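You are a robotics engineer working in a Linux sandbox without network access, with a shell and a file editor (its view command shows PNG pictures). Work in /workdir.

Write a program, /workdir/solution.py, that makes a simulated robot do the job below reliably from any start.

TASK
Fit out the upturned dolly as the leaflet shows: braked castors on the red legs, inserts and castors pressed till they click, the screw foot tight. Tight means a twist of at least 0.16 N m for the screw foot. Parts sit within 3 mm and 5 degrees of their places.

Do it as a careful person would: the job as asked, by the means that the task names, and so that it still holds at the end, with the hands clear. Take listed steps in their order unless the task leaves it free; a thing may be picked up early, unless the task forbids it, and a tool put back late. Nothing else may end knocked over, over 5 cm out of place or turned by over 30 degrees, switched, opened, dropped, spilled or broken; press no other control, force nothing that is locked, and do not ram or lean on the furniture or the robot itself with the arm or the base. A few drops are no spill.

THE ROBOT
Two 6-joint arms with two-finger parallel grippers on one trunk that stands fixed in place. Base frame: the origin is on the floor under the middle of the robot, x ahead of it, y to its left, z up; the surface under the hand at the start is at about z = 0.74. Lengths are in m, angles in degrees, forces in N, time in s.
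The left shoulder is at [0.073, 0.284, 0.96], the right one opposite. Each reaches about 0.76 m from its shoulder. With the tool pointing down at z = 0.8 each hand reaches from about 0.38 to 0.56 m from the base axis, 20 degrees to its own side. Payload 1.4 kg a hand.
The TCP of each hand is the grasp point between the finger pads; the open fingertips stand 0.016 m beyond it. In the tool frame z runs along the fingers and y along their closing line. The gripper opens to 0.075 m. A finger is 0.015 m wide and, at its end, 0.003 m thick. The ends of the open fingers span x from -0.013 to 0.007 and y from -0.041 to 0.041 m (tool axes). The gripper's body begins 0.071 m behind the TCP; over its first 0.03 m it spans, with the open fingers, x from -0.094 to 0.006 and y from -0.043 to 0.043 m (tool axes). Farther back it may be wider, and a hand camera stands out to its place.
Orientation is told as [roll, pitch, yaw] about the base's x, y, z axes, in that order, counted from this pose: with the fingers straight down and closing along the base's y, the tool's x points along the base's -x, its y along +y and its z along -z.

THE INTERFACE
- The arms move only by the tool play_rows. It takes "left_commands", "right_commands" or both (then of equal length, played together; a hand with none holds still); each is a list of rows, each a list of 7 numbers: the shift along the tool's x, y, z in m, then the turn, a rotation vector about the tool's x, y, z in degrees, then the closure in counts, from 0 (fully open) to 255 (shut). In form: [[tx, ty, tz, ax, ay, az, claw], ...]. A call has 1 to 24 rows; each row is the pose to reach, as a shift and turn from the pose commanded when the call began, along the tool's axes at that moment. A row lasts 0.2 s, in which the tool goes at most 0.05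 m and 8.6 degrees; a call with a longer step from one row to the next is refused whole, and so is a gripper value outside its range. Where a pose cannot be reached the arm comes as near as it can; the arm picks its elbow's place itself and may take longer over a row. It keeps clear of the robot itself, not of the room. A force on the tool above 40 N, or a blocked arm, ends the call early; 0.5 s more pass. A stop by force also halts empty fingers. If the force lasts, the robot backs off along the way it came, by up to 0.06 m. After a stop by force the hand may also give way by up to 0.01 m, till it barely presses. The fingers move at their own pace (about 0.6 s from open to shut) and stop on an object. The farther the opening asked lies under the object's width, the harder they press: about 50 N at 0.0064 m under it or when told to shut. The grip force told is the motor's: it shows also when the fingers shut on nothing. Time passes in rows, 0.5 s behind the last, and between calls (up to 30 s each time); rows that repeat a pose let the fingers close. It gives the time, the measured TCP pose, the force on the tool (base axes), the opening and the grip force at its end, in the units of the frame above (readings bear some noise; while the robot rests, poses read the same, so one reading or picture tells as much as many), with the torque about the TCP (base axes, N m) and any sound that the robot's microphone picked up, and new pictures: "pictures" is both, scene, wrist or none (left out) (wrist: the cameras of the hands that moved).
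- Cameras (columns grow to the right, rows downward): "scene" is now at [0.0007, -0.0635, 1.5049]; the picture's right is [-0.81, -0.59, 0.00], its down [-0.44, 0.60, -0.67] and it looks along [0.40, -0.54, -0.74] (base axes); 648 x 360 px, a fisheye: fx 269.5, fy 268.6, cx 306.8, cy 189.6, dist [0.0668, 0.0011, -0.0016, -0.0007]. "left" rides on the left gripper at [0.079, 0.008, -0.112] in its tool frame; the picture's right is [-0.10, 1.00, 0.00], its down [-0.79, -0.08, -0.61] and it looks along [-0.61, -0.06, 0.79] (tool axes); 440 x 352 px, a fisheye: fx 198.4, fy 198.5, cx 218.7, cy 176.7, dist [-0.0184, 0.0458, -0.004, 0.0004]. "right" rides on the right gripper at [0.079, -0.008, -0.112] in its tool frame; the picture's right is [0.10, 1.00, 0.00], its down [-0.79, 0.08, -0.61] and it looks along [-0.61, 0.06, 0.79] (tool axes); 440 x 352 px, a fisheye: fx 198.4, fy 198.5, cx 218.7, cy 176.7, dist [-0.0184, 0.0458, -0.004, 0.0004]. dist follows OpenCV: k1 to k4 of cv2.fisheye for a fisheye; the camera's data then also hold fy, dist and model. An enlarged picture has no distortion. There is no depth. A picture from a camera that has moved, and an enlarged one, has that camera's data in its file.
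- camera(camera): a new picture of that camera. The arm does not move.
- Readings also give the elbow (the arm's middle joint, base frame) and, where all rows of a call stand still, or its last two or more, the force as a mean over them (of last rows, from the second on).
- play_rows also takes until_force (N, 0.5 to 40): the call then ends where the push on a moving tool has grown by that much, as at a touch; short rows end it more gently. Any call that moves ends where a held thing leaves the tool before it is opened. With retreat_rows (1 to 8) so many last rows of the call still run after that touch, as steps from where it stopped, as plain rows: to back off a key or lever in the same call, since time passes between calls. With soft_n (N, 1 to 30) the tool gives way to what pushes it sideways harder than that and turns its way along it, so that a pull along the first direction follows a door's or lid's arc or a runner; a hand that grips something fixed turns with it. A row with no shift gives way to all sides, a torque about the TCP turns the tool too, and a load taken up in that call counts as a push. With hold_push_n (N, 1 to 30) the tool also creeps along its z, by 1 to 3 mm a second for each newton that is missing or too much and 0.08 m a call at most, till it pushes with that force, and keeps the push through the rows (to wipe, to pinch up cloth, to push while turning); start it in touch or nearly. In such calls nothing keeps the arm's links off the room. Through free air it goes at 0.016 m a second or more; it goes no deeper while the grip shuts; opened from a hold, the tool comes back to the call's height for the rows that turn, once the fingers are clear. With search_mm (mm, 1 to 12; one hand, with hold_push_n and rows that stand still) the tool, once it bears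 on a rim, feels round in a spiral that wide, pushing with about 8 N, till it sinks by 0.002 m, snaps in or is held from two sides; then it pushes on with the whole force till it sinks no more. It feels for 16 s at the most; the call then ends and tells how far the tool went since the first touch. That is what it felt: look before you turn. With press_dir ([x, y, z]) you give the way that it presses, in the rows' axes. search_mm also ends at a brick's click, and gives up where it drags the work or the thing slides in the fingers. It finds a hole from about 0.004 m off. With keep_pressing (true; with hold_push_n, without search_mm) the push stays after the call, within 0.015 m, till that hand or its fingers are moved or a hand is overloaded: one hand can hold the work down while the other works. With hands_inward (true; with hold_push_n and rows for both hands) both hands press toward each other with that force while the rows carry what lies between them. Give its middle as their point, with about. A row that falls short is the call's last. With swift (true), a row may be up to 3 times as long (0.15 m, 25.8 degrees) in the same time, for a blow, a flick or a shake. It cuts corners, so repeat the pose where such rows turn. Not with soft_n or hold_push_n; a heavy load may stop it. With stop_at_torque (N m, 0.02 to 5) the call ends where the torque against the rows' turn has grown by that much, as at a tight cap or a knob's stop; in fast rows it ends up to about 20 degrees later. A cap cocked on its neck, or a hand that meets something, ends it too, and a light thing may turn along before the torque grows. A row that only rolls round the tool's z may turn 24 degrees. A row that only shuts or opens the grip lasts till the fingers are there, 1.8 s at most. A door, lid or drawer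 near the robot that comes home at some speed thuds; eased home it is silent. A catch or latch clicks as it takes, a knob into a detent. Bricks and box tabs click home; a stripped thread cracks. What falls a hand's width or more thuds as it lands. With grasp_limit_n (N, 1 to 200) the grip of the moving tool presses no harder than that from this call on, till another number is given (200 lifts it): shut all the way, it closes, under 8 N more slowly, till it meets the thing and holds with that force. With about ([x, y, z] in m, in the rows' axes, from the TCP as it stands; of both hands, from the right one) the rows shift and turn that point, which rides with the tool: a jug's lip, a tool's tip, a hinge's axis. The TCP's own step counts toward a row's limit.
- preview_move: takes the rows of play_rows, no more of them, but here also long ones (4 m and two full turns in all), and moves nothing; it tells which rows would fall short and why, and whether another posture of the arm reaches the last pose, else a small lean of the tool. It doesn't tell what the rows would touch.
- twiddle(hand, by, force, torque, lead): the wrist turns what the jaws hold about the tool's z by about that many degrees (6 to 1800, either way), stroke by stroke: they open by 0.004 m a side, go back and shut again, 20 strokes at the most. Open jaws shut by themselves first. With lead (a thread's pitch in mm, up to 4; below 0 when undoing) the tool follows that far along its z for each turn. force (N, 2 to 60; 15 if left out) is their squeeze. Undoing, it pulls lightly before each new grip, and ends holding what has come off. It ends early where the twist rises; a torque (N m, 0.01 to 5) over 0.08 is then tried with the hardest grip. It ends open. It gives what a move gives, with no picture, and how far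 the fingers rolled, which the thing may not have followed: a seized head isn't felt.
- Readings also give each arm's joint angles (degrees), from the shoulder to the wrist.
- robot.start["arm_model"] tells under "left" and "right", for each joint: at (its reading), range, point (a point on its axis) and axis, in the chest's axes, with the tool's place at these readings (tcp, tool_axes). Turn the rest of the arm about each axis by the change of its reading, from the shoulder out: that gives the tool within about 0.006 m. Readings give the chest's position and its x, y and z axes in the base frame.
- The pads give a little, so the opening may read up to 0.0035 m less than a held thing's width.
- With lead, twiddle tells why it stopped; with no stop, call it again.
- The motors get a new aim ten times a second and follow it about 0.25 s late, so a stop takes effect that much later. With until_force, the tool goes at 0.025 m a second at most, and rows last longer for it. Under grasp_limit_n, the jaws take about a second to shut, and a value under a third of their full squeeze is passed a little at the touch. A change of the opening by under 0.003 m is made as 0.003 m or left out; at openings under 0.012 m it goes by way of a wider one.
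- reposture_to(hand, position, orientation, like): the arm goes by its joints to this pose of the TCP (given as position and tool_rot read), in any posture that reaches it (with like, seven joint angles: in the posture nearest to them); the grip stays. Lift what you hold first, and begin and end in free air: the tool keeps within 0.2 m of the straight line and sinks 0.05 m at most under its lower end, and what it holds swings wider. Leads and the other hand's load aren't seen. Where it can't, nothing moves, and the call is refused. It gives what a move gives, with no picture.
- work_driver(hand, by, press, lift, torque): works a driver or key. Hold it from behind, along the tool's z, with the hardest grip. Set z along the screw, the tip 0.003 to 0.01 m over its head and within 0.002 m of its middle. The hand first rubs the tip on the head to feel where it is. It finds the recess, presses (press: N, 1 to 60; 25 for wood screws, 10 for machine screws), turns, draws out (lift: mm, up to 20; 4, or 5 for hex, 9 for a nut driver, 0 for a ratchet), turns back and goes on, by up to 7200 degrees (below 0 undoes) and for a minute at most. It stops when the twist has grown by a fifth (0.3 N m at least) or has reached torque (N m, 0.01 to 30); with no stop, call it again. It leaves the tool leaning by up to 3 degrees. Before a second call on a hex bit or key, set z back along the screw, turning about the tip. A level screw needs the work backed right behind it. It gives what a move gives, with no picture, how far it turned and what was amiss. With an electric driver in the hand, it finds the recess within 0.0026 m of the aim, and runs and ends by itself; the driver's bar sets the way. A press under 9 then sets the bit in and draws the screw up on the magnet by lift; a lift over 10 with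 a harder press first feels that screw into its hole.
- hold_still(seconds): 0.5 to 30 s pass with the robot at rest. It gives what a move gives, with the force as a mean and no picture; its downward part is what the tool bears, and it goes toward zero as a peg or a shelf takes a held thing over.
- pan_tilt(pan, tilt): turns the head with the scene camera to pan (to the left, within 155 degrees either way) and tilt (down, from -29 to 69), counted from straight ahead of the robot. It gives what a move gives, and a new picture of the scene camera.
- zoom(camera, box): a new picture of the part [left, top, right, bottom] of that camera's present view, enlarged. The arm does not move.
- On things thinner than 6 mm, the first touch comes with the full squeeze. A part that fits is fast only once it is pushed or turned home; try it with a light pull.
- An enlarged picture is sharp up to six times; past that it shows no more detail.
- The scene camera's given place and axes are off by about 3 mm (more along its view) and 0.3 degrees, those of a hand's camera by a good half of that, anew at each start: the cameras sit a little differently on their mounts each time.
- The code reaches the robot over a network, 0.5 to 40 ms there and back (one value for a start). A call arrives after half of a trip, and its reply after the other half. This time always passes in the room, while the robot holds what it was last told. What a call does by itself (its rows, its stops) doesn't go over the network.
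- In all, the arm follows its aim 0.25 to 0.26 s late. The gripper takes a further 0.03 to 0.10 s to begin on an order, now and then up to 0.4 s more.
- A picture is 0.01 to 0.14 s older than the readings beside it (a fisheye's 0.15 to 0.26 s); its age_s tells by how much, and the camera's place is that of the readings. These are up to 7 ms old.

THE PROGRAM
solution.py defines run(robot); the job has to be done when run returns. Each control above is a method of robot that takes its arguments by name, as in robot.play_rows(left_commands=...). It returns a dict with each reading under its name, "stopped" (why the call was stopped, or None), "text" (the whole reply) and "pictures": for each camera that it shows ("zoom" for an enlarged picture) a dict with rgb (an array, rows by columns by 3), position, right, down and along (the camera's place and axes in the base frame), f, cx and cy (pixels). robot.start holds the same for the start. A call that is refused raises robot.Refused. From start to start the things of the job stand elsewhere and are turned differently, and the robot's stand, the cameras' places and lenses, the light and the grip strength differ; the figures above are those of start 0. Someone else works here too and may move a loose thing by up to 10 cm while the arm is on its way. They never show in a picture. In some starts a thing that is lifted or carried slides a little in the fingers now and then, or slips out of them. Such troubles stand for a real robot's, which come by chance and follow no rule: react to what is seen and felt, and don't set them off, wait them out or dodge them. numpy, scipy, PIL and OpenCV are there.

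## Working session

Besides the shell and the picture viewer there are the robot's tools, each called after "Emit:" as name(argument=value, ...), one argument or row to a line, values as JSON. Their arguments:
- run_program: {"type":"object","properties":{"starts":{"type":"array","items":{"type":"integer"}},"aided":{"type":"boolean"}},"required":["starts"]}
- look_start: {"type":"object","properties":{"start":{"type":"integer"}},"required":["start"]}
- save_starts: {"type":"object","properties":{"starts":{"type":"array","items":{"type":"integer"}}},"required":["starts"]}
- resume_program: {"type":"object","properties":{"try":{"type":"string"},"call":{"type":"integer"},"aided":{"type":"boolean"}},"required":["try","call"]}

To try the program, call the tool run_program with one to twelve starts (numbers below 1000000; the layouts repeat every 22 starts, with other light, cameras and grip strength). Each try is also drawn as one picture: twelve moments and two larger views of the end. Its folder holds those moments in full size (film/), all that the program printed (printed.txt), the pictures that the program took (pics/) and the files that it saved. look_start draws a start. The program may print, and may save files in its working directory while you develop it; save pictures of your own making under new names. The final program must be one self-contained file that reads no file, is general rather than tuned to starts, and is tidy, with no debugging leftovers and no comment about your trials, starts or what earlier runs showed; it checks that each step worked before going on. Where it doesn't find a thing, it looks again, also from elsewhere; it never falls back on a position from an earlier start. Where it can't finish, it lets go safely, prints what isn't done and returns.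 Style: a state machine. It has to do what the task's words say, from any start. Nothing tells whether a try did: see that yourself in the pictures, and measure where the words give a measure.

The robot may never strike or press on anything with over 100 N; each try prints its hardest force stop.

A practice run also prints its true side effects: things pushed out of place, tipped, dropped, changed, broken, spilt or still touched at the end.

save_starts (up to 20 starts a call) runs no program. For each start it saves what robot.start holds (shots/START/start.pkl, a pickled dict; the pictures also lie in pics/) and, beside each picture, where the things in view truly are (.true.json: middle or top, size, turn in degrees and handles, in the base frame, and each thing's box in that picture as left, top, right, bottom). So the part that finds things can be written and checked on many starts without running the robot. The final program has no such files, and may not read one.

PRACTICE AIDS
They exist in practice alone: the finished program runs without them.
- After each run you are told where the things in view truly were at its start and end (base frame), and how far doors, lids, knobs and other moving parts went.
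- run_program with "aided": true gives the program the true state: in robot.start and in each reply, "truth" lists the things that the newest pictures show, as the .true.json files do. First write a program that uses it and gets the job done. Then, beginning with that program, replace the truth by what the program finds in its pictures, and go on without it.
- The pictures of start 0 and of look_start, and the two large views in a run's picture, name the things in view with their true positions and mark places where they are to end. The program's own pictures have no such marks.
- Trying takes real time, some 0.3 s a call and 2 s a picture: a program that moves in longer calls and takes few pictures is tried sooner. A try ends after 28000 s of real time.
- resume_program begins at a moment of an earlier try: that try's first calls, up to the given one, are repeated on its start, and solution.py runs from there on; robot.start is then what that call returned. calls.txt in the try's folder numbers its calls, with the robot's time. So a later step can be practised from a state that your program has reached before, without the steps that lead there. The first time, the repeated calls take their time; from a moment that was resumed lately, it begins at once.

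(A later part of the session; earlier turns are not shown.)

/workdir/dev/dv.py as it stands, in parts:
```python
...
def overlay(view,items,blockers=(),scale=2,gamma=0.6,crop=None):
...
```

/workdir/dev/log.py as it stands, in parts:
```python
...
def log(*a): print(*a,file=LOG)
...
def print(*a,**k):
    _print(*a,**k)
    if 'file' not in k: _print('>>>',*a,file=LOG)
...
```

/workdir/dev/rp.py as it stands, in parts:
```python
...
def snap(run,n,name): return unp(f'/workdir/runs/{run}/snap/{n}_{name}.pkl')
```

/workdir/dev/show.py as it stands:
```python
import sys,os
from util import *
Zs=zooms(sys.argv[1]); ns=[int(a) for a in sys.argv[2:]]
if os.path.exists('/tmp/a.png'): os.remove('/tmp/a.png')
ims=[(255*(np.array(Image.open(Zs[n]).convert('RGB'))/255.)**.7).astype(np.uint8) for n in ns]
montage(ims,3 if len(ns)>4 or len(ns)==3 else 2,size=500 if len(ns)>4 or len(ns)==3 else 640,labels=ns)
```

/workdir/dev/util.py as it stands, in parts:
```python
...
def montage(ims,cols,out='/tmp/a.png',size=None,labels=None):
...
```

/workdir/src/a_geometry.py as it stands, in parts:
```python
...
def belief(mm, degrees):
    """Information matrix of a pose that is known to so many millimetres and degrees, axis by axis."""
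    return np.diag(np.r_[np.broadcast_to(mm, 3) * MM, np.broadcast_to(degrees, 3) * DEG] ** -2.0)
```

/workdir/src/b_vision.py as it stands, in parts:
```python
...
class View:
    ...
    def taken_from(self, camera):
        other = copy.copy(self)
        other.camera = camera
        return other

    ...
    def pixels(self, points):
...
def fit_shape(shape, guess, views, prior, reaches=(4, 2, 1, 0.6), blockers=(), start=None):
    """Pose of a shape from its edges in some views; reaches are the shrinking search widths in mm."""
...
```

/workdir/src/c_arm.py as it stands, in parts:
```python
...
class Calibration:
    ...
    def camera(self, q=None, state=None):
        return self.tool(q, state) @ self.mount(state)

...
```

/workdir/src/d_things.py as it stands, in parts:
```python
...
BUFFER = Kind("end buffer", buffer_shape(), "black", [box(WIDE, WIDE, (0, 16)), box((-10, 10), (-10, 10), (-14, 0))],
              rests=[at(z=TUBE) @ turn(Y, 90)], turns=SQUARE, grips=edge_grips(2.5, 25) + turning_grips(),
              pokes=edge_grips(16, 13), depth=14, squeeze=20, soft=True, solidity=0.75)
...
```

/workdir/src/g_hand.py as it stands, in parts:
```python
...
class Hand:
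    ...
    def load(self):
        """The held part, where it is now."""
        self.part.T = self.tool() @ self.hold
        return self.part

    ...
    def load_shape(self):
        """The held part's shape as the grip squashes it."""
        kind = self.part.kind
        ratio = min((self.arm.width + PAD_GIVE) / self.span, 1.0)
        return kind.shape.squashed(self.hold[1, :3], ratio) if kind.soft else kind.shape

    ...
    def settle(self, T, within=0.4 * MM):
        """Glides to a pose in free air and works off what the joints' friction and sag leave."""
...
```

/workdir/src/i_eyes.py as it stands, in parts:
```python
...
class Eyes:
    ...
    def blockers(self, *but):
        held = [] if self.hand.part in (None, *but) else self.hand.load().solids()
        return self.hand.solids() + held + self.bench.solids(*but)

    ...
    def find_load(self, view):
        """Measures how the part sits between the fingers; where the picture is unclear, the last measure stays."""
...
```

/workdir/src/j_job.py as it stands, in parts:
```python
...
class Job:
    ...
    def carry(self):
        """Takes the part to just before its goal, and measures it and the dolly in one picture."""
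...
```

```bash
cd /workdir; f() { grep -v -e '^CHOOSE' -e '^GRASP' -e '^RELEASE' -e '^   dolly' $1 | cut -c1-140; }; f runs/034_start9/log.txt | awk '/^LOOK/{f=1} f' | head -88
```

```text
LOOK t=89 call=28 end buffer[ 0.27 -0.62] -> [ 0.34 -0.56] cost 40 lean 0
   reloc #13 end buffer [ 0.27 -0.62] 126/0.99 x4 [ 0.7 -0.1  1.7  0.9]
   trim #14 126/1.00 x1 True [-0.74  0.2  -0.52]
   settle [-0.78  0.02 -0.55]
CARRY t=112 call=39 
   load #15 59/0.92 x10  [-2.03  0.24  1.81] [3.39 6.8  2.94] w 28.1
   load #16 59/0.89 x1  [-0.03 -0.02  0.11] [ 0.39 -0.09  0.25] w 28.1
LAY t=117 call=43 
LOOK t=125 call=48 end buffer[ 0.35 -0.56] -> red corner 1 cost 0 lean 0
   reloc #17 end buffer [ 0.35 -0.56] 146/0.92 x4 [-0.5  2.4 -0.   2.9]
   trim #18 123/0.80 x1 True [ 0.31 -0.45 -0.37]
   settle [ 0.09 -0.66 -0.01]
CARRY t=143 call=57 
   load #19 114/0.87 x1  [-0.59 -0.09  0.67] [-0.64 -0.32 -0.59] w 22.7
PLUG t=152 call=60 
      F 3.5 gap 21.1 side -3.4 up -3.1 [-0.4  1.   3.2]
   settle [ 0.68 -0.16 -0.68]
      F 0.0 gap 13.4 side -0.2 up -0.0 [ 3.7 -5.2 -3. ]
      F 0.0 gap 11.7 side -0.8 up 0.1 [ 3.8 -4.  -2.9]
      F 0.0 gap 10.7 side -0.5 up -0.1 [ 0.5 -1.2 -1.5]
      F 0.9 gap 5.4 side -0.9 up -0.2 [ 2.5 -4.3 -1.5]
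      F 0.9 gap 0.9 side 0.2 up -0.6 [ 1.3 -1.2 -0.2]
PRESS t=170 call=73 
      F 4.5 gap -0.9 side -0.0 up -0.1 [ 1.7 -6.  -1.4]
CHECK t=176 call=77 
   seated #21 end buffer 69/1.00 x1 [ 0.48 -0.18  0.47 -0.2   0.11  1.37] 
LOOK t=179 call=79 leg insert[ 0.46 -0.61] -> [ 0.34 -0.56] cost 70 lean 15
   reloc #22 leg insert [ 0.46 -0.61] 172/0.99 x4 [ 0.6  2.1 -1.6  0.4]
   trim #23 0/0.00 x1 False [0. 0. 0.]
>>> grasp: the leg insert is no longer before the fingers
RECOVER t=188 call=83 
LOOK t=192 call=86 leg insert[ 0.46 -0.61] -> [ 0.34 -0.56] cost 70 lean 15
   reloc #24 leg insert [ 0.46 -0.61] none None
SEARCH t=196 call=89 
   parts #25 missing [0, 0, 0, 0, 0, 0]
SEARCH t=200 call=91 
LOOK t=200 call=91 end buffer[ 0.31 -0.76] -> red corner 2 cost 40 lean 20
   reloc #26 end buffer [ 0.31 -0.76] 140/0.92 x4 [-1.6  3.2 -0.4  0.6]
   trim #27 134/0.89 x1 True [ 0.15  0.17 -0.3 ]
   settle [-0.2   0.28 -0.19]
CARRY t=226 call=104 
   load #28 114/0.91 x1  [ 0.39 -0.17  1.63] [ 0.44 -2.05 -0.18] w 22.7
PLUG t=229 call=106 
      F 3.5 gap 17.6 side -1.0 up -1.0 [ 3.1 -1.5  3.2]
   settle [-0.16 -0.16  0.32]
      F 0.0 gap 15.8 side -1.0 up 0.0 [-0.2 -0.4  0.1]
      F 0.0 gap 15.3 side -0.3 up -0.0 [-0.5  0.9  0.6]
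      F 0.9 gap 12.9 side 0.3 up 0.6 [ 5.  -3.6 -0.1]
      F 0.9 gap 11.8 side 0.3 up 0.1 [-4.7  2.5  0.1]
      F 1.8 gap 10.6 side 1.2 up 0.2 [ 1.8 -3.1  0. ]
      F 2.7 gap 9.5 side 0.7 up 0.1 [ 3.  -4.   0.3]
      F 3.6 gap 8.7 side 1.0 up 0.2 [ 7.1 -9.4 -3. ]
      F 4.5 gap 8.2 side 1.1 up 0.1 [ 8.3 -8.2 -2.2]
      F 0.0 gap 22.8 side 2.3 up -0.1 [-2.2  1.6 -0.3]
   feed to 23 gap 22.8 [-2.2  1.6 -0.3]
CARRY t=250 call=122 
   load #30 111/0.88 x1  [-0.23 -0.06  0.42] [ 0.12 -1.34  0.26] w 22.7
PLUG t=251 call=124 
      F 3.5 gap 19.4 side -2.4 up -2.0 [ 0.7 -0.2  1.6]
   settle [-0.27  0.09  0.  ]
      F 0.0 gap 16.9 side -0.3 up 0.8 [ 8.5 -4.9 -1.8]
      F 0.0 gap 14.1 side -0.4 up 0.4 [ 1.8 -1.4 -0.6]
      F 0.0 gap 13.6 side -0.3 up 0.6 [ 3.1 -2.1 -0.5]
      F 0.9 gap 12.8 side 0.6 up 0.4 [ 0.9 -1.5 -1. ]
      F 1.8 gap 12.0 side 0.2 up 0.2 [ 2.3 -3.  -0.4]
      F 2.7 gap 11.1 side 0.2 up 0.1 [ 0.4 -3.4 -0.8]
      F 3.6 gap 10.3 side -0.1 up 0.3 [ 3.6 -5.4 -1. ]
      F 4.5 gap 9.6 side -0.2 up 0.1 [ 3.1 -6.5 -0.1]
      F 0.0 gap 21.6 side 2.6 up 0.5 [-7.   5.1  1.2]
   feed to 23 gap 21.6 [-7.   5.1  1.2]
CARRY t=268 call=138 
   load #32 115/0.91 x1  [-0.09  0.01  0.14] [-0.2  -1.02  0.15] w 22.7
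PLUG t=270 call=140 
      F 3.5 gap 18.7 side -2.0 up -1.9 [ 0.9 -0.1  2.2]
   settle [-0.18 -0.47 -0.48]
      F 0.0 gap 16.7 side -1.2 up 0.8 [ 8.1 -4.4 -1.6]
      F 0.0 gap 14.7 side -0.6 up 1.5 [ 0.6 -1.3 -0.3]
      F 0.0 gap 14.0 side -0.5 up 0.6 [ 0.4 -1.7 -0.6]
      F 0.9 gap 11.7 side -0.4 up 0.4 [ 1.2 -2.2 -1.2]
      F 0.9 gap 10.9 side -0.1 up 0.5 [ 0.6 -1.5 -0.4]
      F 1.8 gap 10.5 side 0.1 up 0.8 [ 8.3 -7.6 -2.2]
      F 2.7 gap 9.8 side -0.6 up 0.2 [ 2.9 -4.1 -1.5]
      F 3.6 gap 8.7 side -0.6 up 0.1 [ 2.1 -4.6 -1.1]
      F 4.5 gap 7.7 side -0.9 up -0.1 [ 2.  -6.  -0.3]
PRESS t=290 call=156 
      F 4.5 gap 7.2 side -0.6 up 0.1 [ 5.  -6.9 -1.6]
CHECK t=296 call=160 
   seated #34 end buffer 91/0.96 x1 [ 0.48 -0.46 11.34  1.06 -1.09  1.34] 
```

```bash
cd /workdir; f() { grep -v -e '^CHOOSE' -e '^GRASP' -e '^RELEASE' -e '^   dolly' $1 | cut -c1-140; }; f runs/034_start9/log.txt | awk '/^CHECK t=296/{f=1} f' | head -18; cd dev; python show.py 034_start9 29 31 33 34 36 37
```

```text
CHECK t=296 call=160 
   seated #34 end buffer 91/0.96 x1 [ 0.48 -0.46 11.34  1.06 -1.09  1.34] 
LOOK t=299 call=162 end buffer[ 0.47 -0.57] -> red corner 2 cost 20 lean 2
   reloc #35 end buffer [ 0.47 -0.57] 91/0.97 x4 [ 0.5 -0.5 -1.8  0.5]
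   trim #36 81/0.96 x1 True [ 0.15  0.09 -0.86]
   settle [-0.15  0.25 -0.33]
CARRY t=319 call=173 
   load #37 71/0.90 x10  [-7.56  0.24  2.54] [ 0.16 51.4   5.37] w 22.7
>>> carry: no way to put the end buffer anywhere
RECOVER t=321 call=175 
CARRY t=330 call=177 
>>> carry: no way to put the end buffer anywhere
RECOVER t=330 call=177 
CARRY t=338 call=179 
>>> carry: no way to put the end buffer anywhere
RECOVER t=338 call=179 
CARRY t=346 call=181 
>>> carry: no way to put the end buffer anywhere
```

View /tmp/a.png

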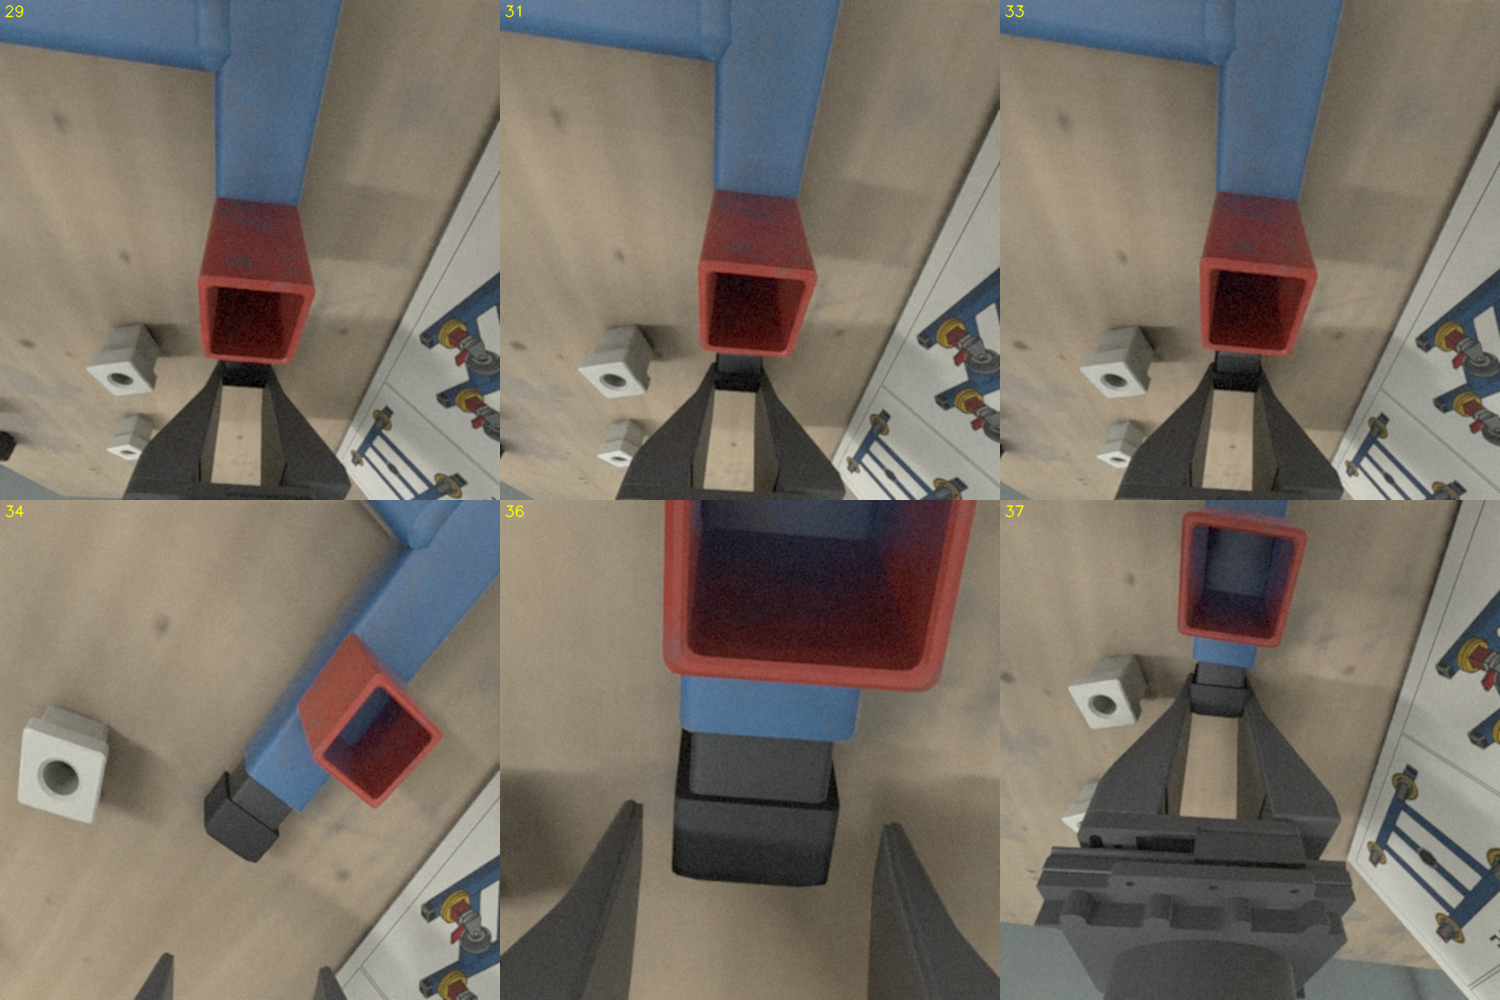

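```bash
cd /workdir/dev; cat > r5.py <<'E'
from rp import *
ims=[];lab=[]
for run,n in [('034_start9',28),('034_start9',15),('034_start11',33),('034_start12',33),('034_start6',44),('034_start6',53)]:
    J,a=snap(run,n,'find_load'); h=J.hand; v=a[0].taken_from(h.model.camera()); S=h.load_shape(); T0=h.load().T; B=J.eyes.blockers(h.part)
    J.eyes.find_load(v); T1=h.load().T
    c=v.pixels(carry(T0,BUFFER.middle)); r=v.focal[0]*.024/np.linalg.norm(T0[:3,3]-v.camera[:3,3])
    for T in (T0,T1):
        ims.append(cv2.resize(overlay(v,[(S,T)],B,scale=6,gamma=.45,crop=(max(c[0]-r,0),max(c[1]-r,0),c[0]+r,c[1]+r)),(370,370)))
        f=fit_shape(S,T,[v],belief(1.5,.01),(2,1,.6),B); lab.append(f'{run[4:]}#{n} {f.found}/{f.share:.2f}')
montage(ims,4,labels=lab)
E
rm -f /tmp/a.png; python r5.py
```

```text
(no output)
```

View /tmp/a.png

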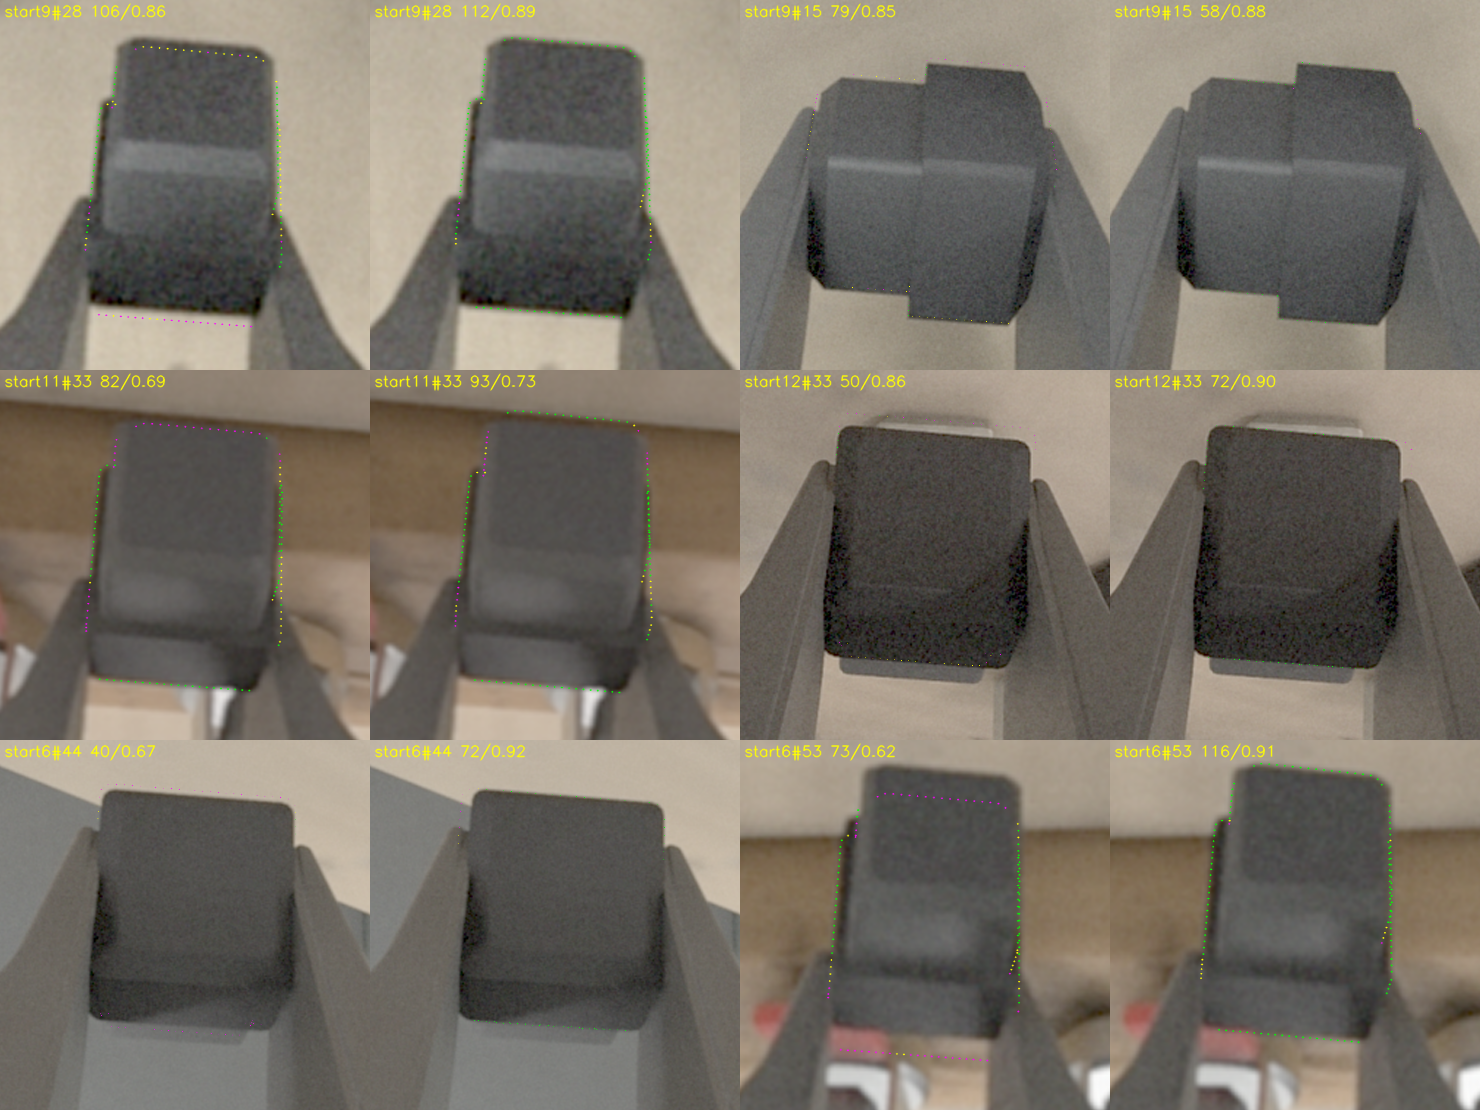

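```bash
cd /workdir/dev; cat > s2.py <<'E'
import re,glob,sys,numpy as np
for run in sys.argv[1:]:
    T={int(l.split()[0]):float(l.split()[1]) for l in open(f'/workdir/runs/{run}/calls.txt') if l[0].isdigit()}
    L=open(f'/workdir/runs/{run}/log.txt').read().split('\n'); kind=None
    for i,l in enumerate(L):
        if l.startswith('LOOK'): kind=l.split('[')[0].split()[-1]+l.split()[-1]; first=True
        if l.startswith('CARRY') and first and L[i+1].startswith('   load') and kind.startswith('ring'):
            first=False; n=int(l.split('call=')[1].split()[0])
            print(run[4:],kind,'close %.1f lift %.1f'%(T[n-1]-T[n-2],T[n]-T[n-1]),L[i-1].strip(),L[i+1].split('x')[1][2:40],L[i+1][-6:])
E
python s2.py 034_start6 034_start12 034_start16 034_start5 034_start8
```

```text
start6 ring0 close 3.1 lift 2.2 settle [ 0.26  0.44 -0.63]  [-0.63  0.27 -0.97] [-0.49  0.07 -0.3 w 53.3
start6 ring0 close 3.1 lift 2.2 settle [-0.59 -0.06  0.61]   [0.57 0.36 2.75] [-0.08 -0.37  1.08] w 54.0
start6 ring40 close 2.9 lift 2.2 settle [1.36 0.27 1.87]   [5.11 0.38 7.46] [ 1.73 -1.    3.03] w 52.6
start6 ring40 close 2.9 lift 2.2 settle [-0.54  0.18  0.01]   [2.62 0.36 5.48] [-0.51  0.96 -0.64] w 52.6
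start12 ring0 close 3.0 lift 2.1 settle [-0.37 -0.44 -0.1 ]  [-0.12  0.27  3.26] [-0.16 -0.21 -0.0 w 53.8
start12 ring0 close 3.2 lift 2.1 settle [ 0.91 -0.52 -0.15]  [1.51 0.15 2.08] [ 0.02 -0.49 -0.05]  w 53.8
start12 ring30 close 2.9 lift 2.1 settle [-0.8  -0.37  0.04]   [2.05 0.17 4.11] [1.33 3.02 2.62] w  w 52.9
start12 ring40 close 2.9 lift 2.2 settle [-0.28 -0.06  0.03]   [-0.11  0.11  0.09] [-0.05 -0.01 -0. w 52.9
start16 ring0 close 3.1 lift 2.2 settle [ 0.83 -0.47  0.19]  [1.04 0.23 0.92] [ 0.43 -0.8  -0.2 ]  w 53.2
start16 ring0 close 2.9 lift 2.1 settle [ 0.35 -0.03  0.6 ]  [-0.18  0.15  1.26] [-0.1   0.08  0.0 w 53.9
start16 ring0 close 2.8 lift 2.1 settle [ 0.82 -0.11  0.02]  [0.55 0.19 2.44] [ 0.44 -1.1  -3.52]  w 53.0
start16 ring30 close 2.9 lift 2.1 settle [-0.09 -0.74  0.92]   [1.75 0.27 3.46] [ 0.13 -0.16 -0.14] w 53.9
start5 ring0 close 2.9 lift 2.1 settle [ 0.73 -0.11  0.14]  [0.52 0.36 2.62] [ 0.14 -0.71 -0.03]  w 54.1
start5 ring0 close 2.7 lift 2.1 settle [ 0.38  0.11 -0.04]  [-0.84  0.2   1.72] [0.11 0.05 0.18]  w 53.4
start5 ring0 close 3.0 lift 2.1 settle [0.12 0.2  0.52]  [-0.8   0.3   1.52] [ 0.32 -0.89  0.1 w 54.1
start5 ring30 close 3.1 lift 2.1 settle [ 0.77 -0.05  0.43]   [0.3  0.44 1.08] [-0.05 -0.49 -0.07] w 53.1
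start8 ring0 close 2.9 lift 2.1 settle [ 0.11 -0.83  0.11]  [0.61 0.16 0.96] [ 0.25 -0.11 -0.05]  w 53.6
start8 ring0 close 2.7 lift 2.1 settle [-0.13  0.4   0.63]  [-0.42  0.33  2.07] [-0.29 -0.6  -0.1 w 54.4
start8 ring0 close 2.7 lift 2.1 settle [-0.3  -0.45  0.05]  [-0.22  0.26  1.26] [-0.09 -0.67 -0.2 w 53.3
start8 ring0 close 2.7 lift 2.1 settle [-0.05  0.47 -0.45]  [ 0.27  0.29 -0.88] [ 0.07 -0.3   0.0 w 52.9
```

```bash
cd /workdir/dev; cat > s3.py <<'E'
import glob,sys,numpy as np
np.set_printoptions(precision=2,suppress=True,linewidth=170)
for f in sorted(glob.glob('/workdir/runs/034*/settle.txt')):
    D=np.loadtxt(f); e=D[:,13:19]; print(f.split('/')[-2],len(D),'mean',e.mean(0),'sd',e.std(0))
D=np.loadtxt('/workdir/runs/034_start15/settle.txt')
import itertools
for k,g in itertools.groupby(D,key=lambda r:tuple(r[1:4].round(0))):
    g=np.array(list(g))
    if len(g)>=6: print(g[0,:7].round(0)); print(g[:,7:])
E
python s3.py | head -70
```

```text
034_start10 122 mean [-0.05  0.03 -0.03  0.14  0.    0.02] sd [0.09 0.21 0.36 0.23 0.12 0.12]
034_start11 105 mean [0.04 0.03 0.05 0.06 0.   0.04] sd [0.09 0.17 0.21 0.18 0.12 0.13]
034_start12 116 mean [ 0.    0.32 -0.26  0.09 -0.12  0.06] sd [0.1  0.21 0.29 0.24 0.13 0.15]
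034_start13 133 mean [-0.09  0.07  0.07 -0.08  0.07 -0.01] sd [0.12 0.2  0.4  0.26 0.12 0.13]
034_start14 125 mean [-0.07 -0.04  0.23 -0.05  0.05 -0.04] sd [0.13 0.22 0.28 0.23 0.11 0.15]
034_start15 135 mean [ 0.    0.29 -0.13 -0.02 -0.02  0.1 ] sd [0.1  0.21 0.31 0.25 0.11 0.12]
034_start16 113 mean [-0.15 -0.01  0.01  0.19 -0.05 -0.1 ] sd [0.14 0.29 0.34 0.23 0.13 0.14]
034_start5 100 mean [-0.17 -0.01  0.01  0.19 -0.01 -0.13] sd [0.16 0.31 0.35 0.24 0.13 0.18]
034_start6 69 mean [ 0.   -0.05  0.12  0.01 -0.07  0.03] sd [0.1  0.19 0.35 0.29 0.13 0.14]
034_start7 86 mean [ 0.05 -0.08  0.09  0.12 -0.02  0.06] sd [0.08 0.15 0.25 0.21 0.11 0.11]
034_start8 136 mean [ 0.01  0.15  0.03 -0.07 -0.02  0.04] sd [0.09 0.23 0.33 0.27 0.11 0.13]
034_start9 33 mean [-0.01 -0.03  0.15 -0.08 -0.01  0.03] sd [0.08 0.28 0.42 0.34 0.09 0.11]
[191. -44.  63.  52.  48.  -1. -13.]
[[-0.1  -0.07  0.13 -0.15 -0.06 -0.14  0.03  0.25 -0.12  0.04  0.02  0.14 -7.6   8.3   0.4 ]
 [-0.06 -0.18  0.12 -0.09 -0.04 -0.14  0.12  0.2   0.41 -0.1   0.06  0.15 -0.5   1.   -1.6 ]
 [-0.09 -0.19 -0.2   0.02 -0.05 -0.15  0.06  0.06  0.03  0.05 -0.01  0.01 -0.9   1.2   0.6 ]
 [-0.08 -0.11 -0.1  -0.02 -0.01 -0.06 -0.03  0.19 -0.45  0.26  0.02  0.14  7.3  -6.9  -0.3 ]
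 [-0.01 -0.16  0.23 -0.16 -0.02 -0.11  0.07  0.1   0.51 -0.14  0.02  0.02 -1.8   2.4  -0.1 ]
 [-0.05 -0.12 -0.22  0.02 -0.02 -0.06  0.02 -0.03 -0.32  0.23  0.01 -0.06 -2.3   3.   -0.4 ]
 [-0.03 -0.03  0.11 -0.13 -0.01  0.01  0.08 -0.08  0.93 -0.52  0.01 -0.02  1.7  -0.8  -0.7 ]]
[473. -25.  49.  70.  62.  33.  95.]
[[ 0.09 -0.55  0.59 -0.14  0.05 -0.13  0.03  0.35  0.32 -0.45 -0.27 -0.12 -1.2   0.9  -0.7 ]
 [ 0.02 -0.43  0.04  0.21  0.18  0.02  0.07  0.52 -0.48  0.24  0.01  0.09 -0.9  -0.6  -1.2 ]
 [-0.03 -0.48  0.3  -0.06  0.07 -0.04  0.02  0.37 -0.18  0.27 -0.3  -0.02 -1.7   1.1  -1.3 ]
 [-0.02 -0.41  0.23 -0.18  0.2  -0.01 -0.    0.5  -0.16  0.16 -0.12 -0.13 -1.   -0.1  -1.3 ]
 [-0.01 -0.46  0.19 -0.17  0.16  0.07  0.06  0.39 -0.22  0.04 -0.22  0.1   1.9  -0.4  -0.2 ]
 [-0.04 -0.42  0.21 -0.09  0.2  -0.03  0.05  0.73 -0.44  0.38 -0.33  0.24  0.1  -0.6  -1.  ]
 [-0.05 -0.61  0.34 -0.27  0.28 -0.16 -0.07  0.28  0.08 -0.27 -0.13  0.06  7.2  -1.7  -1.4 ]]
[558. -50.  47.  85.  46.   3. -44.]
[[-0.03 -0.18 -0.14  0.11  0.07 -0.28  0.11  0.06  0.03  0.11  0.04  0.26 -2.6   3.8   0.2 ]
 [-0.08 -0.11 -0.07 -0.02  0.01 -0.27  0.02  0.16 -0.03 -0.02  0.03  0.01  2.6  -1.4  -0.9 ]
 [-0.04 -0.14 -0.01  0.   -0.01 -0.12  0.05  0.38 -0.21 -0.12 -0.24 -0.06  3.5  -3.8  -0.4 ]
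 [-0.05 -0.29  0.12  0.07  0.14 -0.01  0.02  0.48 -0.18  0.07 -0.03  0.09  1.9  -2.2  -0.9 ]
 [-0.03 -0.4   0.15 -0.01  0.07 -0.05  0.11  0.13 -0.   -0.15  0.05  0.13 -0.5   0.5   0.3 ]
 [-0.08 -0.24  0.06  0.08 -0.   -0.1  -0.11  0.08 -0.01  0.07 -0.25  0.02  1.8  -0.4  -1.3 ]]
[569. -36.  52.  58.  67.   3.  54.]
[[-0.08 -0.24  0.06  0.08 -0.   -0.1   0.19  0.29 -0.35  0.04  0.02  0.3   0.5  -0.6   0.3 ]
 [-0.14 -0.27  0.23  0.01 -0.01 -0.22  0.1   0.23 -0.05  0.06 -0.11  0.18 -1.7   0.6  -1.1 ]
 [-0.12 -0.25  0.13 -0.03  0.06 -0.2   0.06  0.15 -0.14  0.01 -0.19  0.23 -2.3   1.5   0.5 ]
 [-0.08 -0.19  0.14 -0.02  0.14 -0.22 -0.02  0.51 -0.88  0.46 -0.16  0.12 -1.2   1.4  -1.1 ]
 [-0.02 -0.38  0.58 -0.28  0.15 -0.16  0.01  0.24  0.04 -0.18 -0.17  0.15  1.5  -2.4  -0.2 ]
 [-0.02 -0.29  0.21 -0.01  0.16 -0.16 -0.12  0.33 -0.29  0.09 -0.05  0.02 -9.3   5.6  -0.8 ]
 [ 0.07 -0.32  0.26 -0.06  0.09 -0.07  0.02  0.16  0.17 -0.26 -0.02  0.16 -3.9   2.6  -1.2 ]]
```

```bash
cd /workdir; ls; wc -l src/*; cat dev/build.sh; cat dev/log.py
```

```text
__pycache__
dev
pics
runs
shots
solution.py
src
start0
    88 src/a_geometry.py
   354 src/b_vision.py
   202 src/c_arm.py
   241 src/d_things.py
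    91 src/e_space.py
   142 src/f_find.py
   191 src/g_hand.py
   219 src/h_plan.py
   153 src/i_eyes.py
   458 src/j_job.py
  2139 total
#!/bin/sh
cd /workdir; cat src/[a-y]_*.py > solution.py; for f in "$@"; do cat dev/$f >> solution.py; done; python -m py_compile solution.py && wc -l solution.py


# ---- development log
import os, pickle, time, traceback
from PIL import Image
np.set_printoptions(precision=2, suppress=True, linewidth=170)
U6=np.r_[[1e3]*3,[1/DEG]*3]
LOG=open('log.txt','w',buffering=1)
def log(*a): print(*a,file=LOG)
_KNOWN=('time','position','tool_rot','ft_force','ft_torque','width','finger_force','joint angles','elbow','joints allow','chest','head pan','mean force')
class _Robot:
    def __init__(s,r): s.r=r; s.start=r.start; s.Refused=r.Refused; s.n=0; s.p=0
    def __getattr__(s,name):
        f=getattr(s.r,name)
        def call(**k):
            s.n+=1; r=f(**k); s.p+=name=='zoom'; extra=[l for l in r.get('text','').split('\n') if l and not any(w in l.split(':')[0] for w in _KNOWN)]
            if extra and name not in('zoom','camera'): log('   !',s.n,name,extra)
            return r
        return call
def _wrap(cls,name,after):
    old=getattr(cls,name)
    def new(s,*a,**k):
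        pre=(s.hand.hold, s.model.dolly(), s.hand.tool(), getattr(a[0],'T',None) if a else None, s.model.tool(s.hand.arm.q)) if cls is Eyes else None
        if cls is Eyes and name!='find_parts': _snap(s,name,a)
        try: r=old(s,*a,**k)
        except Exception as e:
            after(s,e,a,pre); raise
        after(s,r,a,pre); return r
    setattr(cls,name,new)
_fits=[]
SET=open('settle.txt','w',buffering=1)
_shaken=shaken
_play=Hand.play
def _hplay(s,aims,**k):
    r=_play(s,aims,**k)
    if len(aims)>=6 and np.allclose(aims[-2]-aims[-1],.6*TREMOR): _print(s.robot.n,*np.r_[aims[-1]-s.bias,s.bias,s.arm.q-aims[-1],s.arm.force].round(2),file=SET)
    return r
Hand.play=_hplay
_zoom=Hand.zoom
def _hzoom(s,*a):
    v=_zoom(s,*a); v.n=s.robot.p; return v
Hand.zoom=_hzoom
os.makedirs('snap',exist_ok=True)
def _snap(s,name,a):
    if any(isinstance(x,View) and not hasattr(x,'n') for x in a): return
    _module(); j=s.hand.job; j.arm.reply={k:v for k,v in j.arm.reply.items() if k!='pictures'}
    try:
        with open('snap/%d_%s.pkl'%(s.hand.robot.p,name),'wb') as f: _P(f).dump((j,a))
    except Exception as e: log('snap failed',repr(e))
_fs=fit_shape
def fit_shape(*a,**k):
    f=_fs(*a,**k); _fits.append(f); return f
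def _best():
    f=max(_fits,key=lambda f:f.share*min(f.found,60),default=None); n=len(_fits); _fits.clear(); return 'none' if f is None else '%d/%.2f x%d'%(f.found,f.share,n)
def _pic(s): return '#%d'%s.hand.robot.p
_wrap(Eyes,'find_dolly',lambda s,r,a,p: log('   dolly',_pic(s),_best(),r if isinstance(r,Exception) else (to_step(inverse(p[1])@s.model.dolly())*U6)[[0,1,5]],'' if isinstance(r,Exception) else 'local %s'%(((r@inverse(s.model.dolly())@s.hand.tool())[:3,3]-s.hand.tool()[:3,3])*1e3)))
_wrap(Eyes,'find_load',lambda s,r,a,p: log('   load',_pic(s),_best(),r or '',(s.hand.hold[:3,3]-p[0][:3,3])*1e3,to_step(s.hand.hold@inverse(p[0]))[3:]/DEG,'w %.1f'%(s.hand.arm.width*1e3)))
_wrap(Eyes,'seated',lambda s,r,a,p: log('   seated',_pic(s),a[0].kind.name,_best(),to_step(r)*U6 if isinstance(r,np.ndarray) else r,'fast' if a[0].fast else ''))
_wrap(Eyes,'relocate',lambda s,r,a,p: log('   reloc',_pic(s),a[0].kind.name,a[0].middle()[:2].round(2),_best(),np.r_[(carry(r.T,a[0].kind.middle)-a[0].middle())*1e3,apart(r.T,a[0].T)[1]].round(1) if isinstance(r,Fit) else r) if s.hand.state is not State.SEARCH or not (isinstance(r,Fit) and r.good(a[0].kind.likeness)) else _best())
_wrap(Eyes,'trim',lambda s,r,a,p: log('   trim',_pic(s),_best(),r,(a[0].T[:3,3]-p[3][:3,3])@p[2][:3,:3]*1e3))
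_wrap(Eyes,'find_parts',lambda s,r,a,p: (_best(),log('   parts',_pic(s),'missing',[s.missing(k) for k in PARTS])))
_wrap(Hand,'settle',lambda s,r,a,p: log('   settle',(inverse(a[0])@s.tool())[:3,3]*1e3))
_wrap(Job,'feed',lambda s,r,a,p: log('   feed to %.0f gap %.1f'%(a[2]*1e3,s.gap()*1e3),s.arm.force))
_creep=Hand.creep
def creep(s,poses,point=None,force=0):
    r=_creep(s,poses,point,force)
    if s.state in(State.PLUG,State.PRESS,State.POKE,State.TIGHTEN) and s.job.move.place is not None:
        m=s.job.move; T=s.tool()@(s.hold if s.part else inverse(m.grip) if s.state is State.POKE else s.hold)
        d=T[:3,3]-m.place[:3,3]; ax=m.place[:3,2]; side=unit(np.cross(Z,ax)) if abs(ax[2])<.5 else X
        if s.state is State.TIGHTEN: log('      twist %.2f'%s.arm.twist)
        else: log('      F %.1f gap %.1f side %.1f up %.1f'%(np.linalg.norm(force),d@ax*1e3,d@side*1e3,d@np.cross(ax,side)*1e3),s.arm.force)
    return r
Hand.creep=creep
_step=Job.step
def _logged(s,state):
    s.hand.state=state; m=s.move; t0=time.process_time()
    log('%s t=%.0f call=%d'%(state.name,s.arm.reply['time'],s.robot.n), '%s -> %s cost %.0f lean %.0f'%(m.part.kind.name+str(m.part.middle()[:2].round(2)),m.seat.where if m.seat else m.place[:2,3].round(2),m.cost,np.arccos(min(1,-(m.part.T@m.grip)[2,2]))/DEG) if state is State.LOOK else 'twist %.2f'%s.arm.twist if state in(State.RELEASE,State.SCREW,State.TIGHTEN) else '')
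    if state is State.CHOOSE: _save(s)
    return _step(s,state)
_KINDS={k.name:k for k in PARTS+(DOLLY,RACK,LEAFLET,TRUNK)}
class _P(pickle.Pickler):
    def persistent_id(s,o): return o.name if isinstance(o,Kind) else 'robot' if isinstance(o,_Robot) else ('S',o.name) if isinstance(o,State) else ('V',o.n,o.camera.tolist()) if isinstance(o,View) else None
class _U(pickle.Unpickler):
    def persistent_load(s,k): return s.robot if k=='robot' else State[k[1]] if isinstance(k,tuple) else _KINDS[k]
    def find_class(s,m,n): return globals()[n] if n in globals() and isinstance(globals()[n],type) and not m.startswith('numpy') else super().find_class(m,n)
def _module():
    import sys,types
    m=sys.modules.get(Job.__module__)
    if m is None or getattr(m,'Job',None) is not Job:
        m=types.ModuleType(Job.__module__); m.__dict__.update(globals()); sys.modules[Job.__module__]=m
def _save(s):
    _module()
    try:
        reply=s.arm.reply; s.arm.reply={k:v for k,v in reply.items() if k!='pictures'}
        lens={k:v for k,v in s.robot.start['pictures']['right'].items()}
        with open('job_%d.pkl'%s.robot.n,'wb') as f: _P(f).dump((s,lens))
    except Exception as e: log('save failed',repr(e))
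def _load(path,robot):
    with open(path,'rb') as f:
        u=_U(f); u.robot=robot; J,lens=u.load()
    robot.start=dict(robot.start,pictures={'right':lens}); return J
Job.step=_logged
_print=print
def print(*a,**k):
    _print(*a,**k)
    if 'file' not in k: _print('>>>',*a,file=LOG)
def run(robot):
    if robot.start['time']>1:
        J=_load(RESUME,_Robot(robot)); state=State.CHOOSE
        while state is not State.END: state=J.step(state)
        return
    J=Job(_Robot(robot))
    J.hand.job=J
    J.run()
RESUME=None
```

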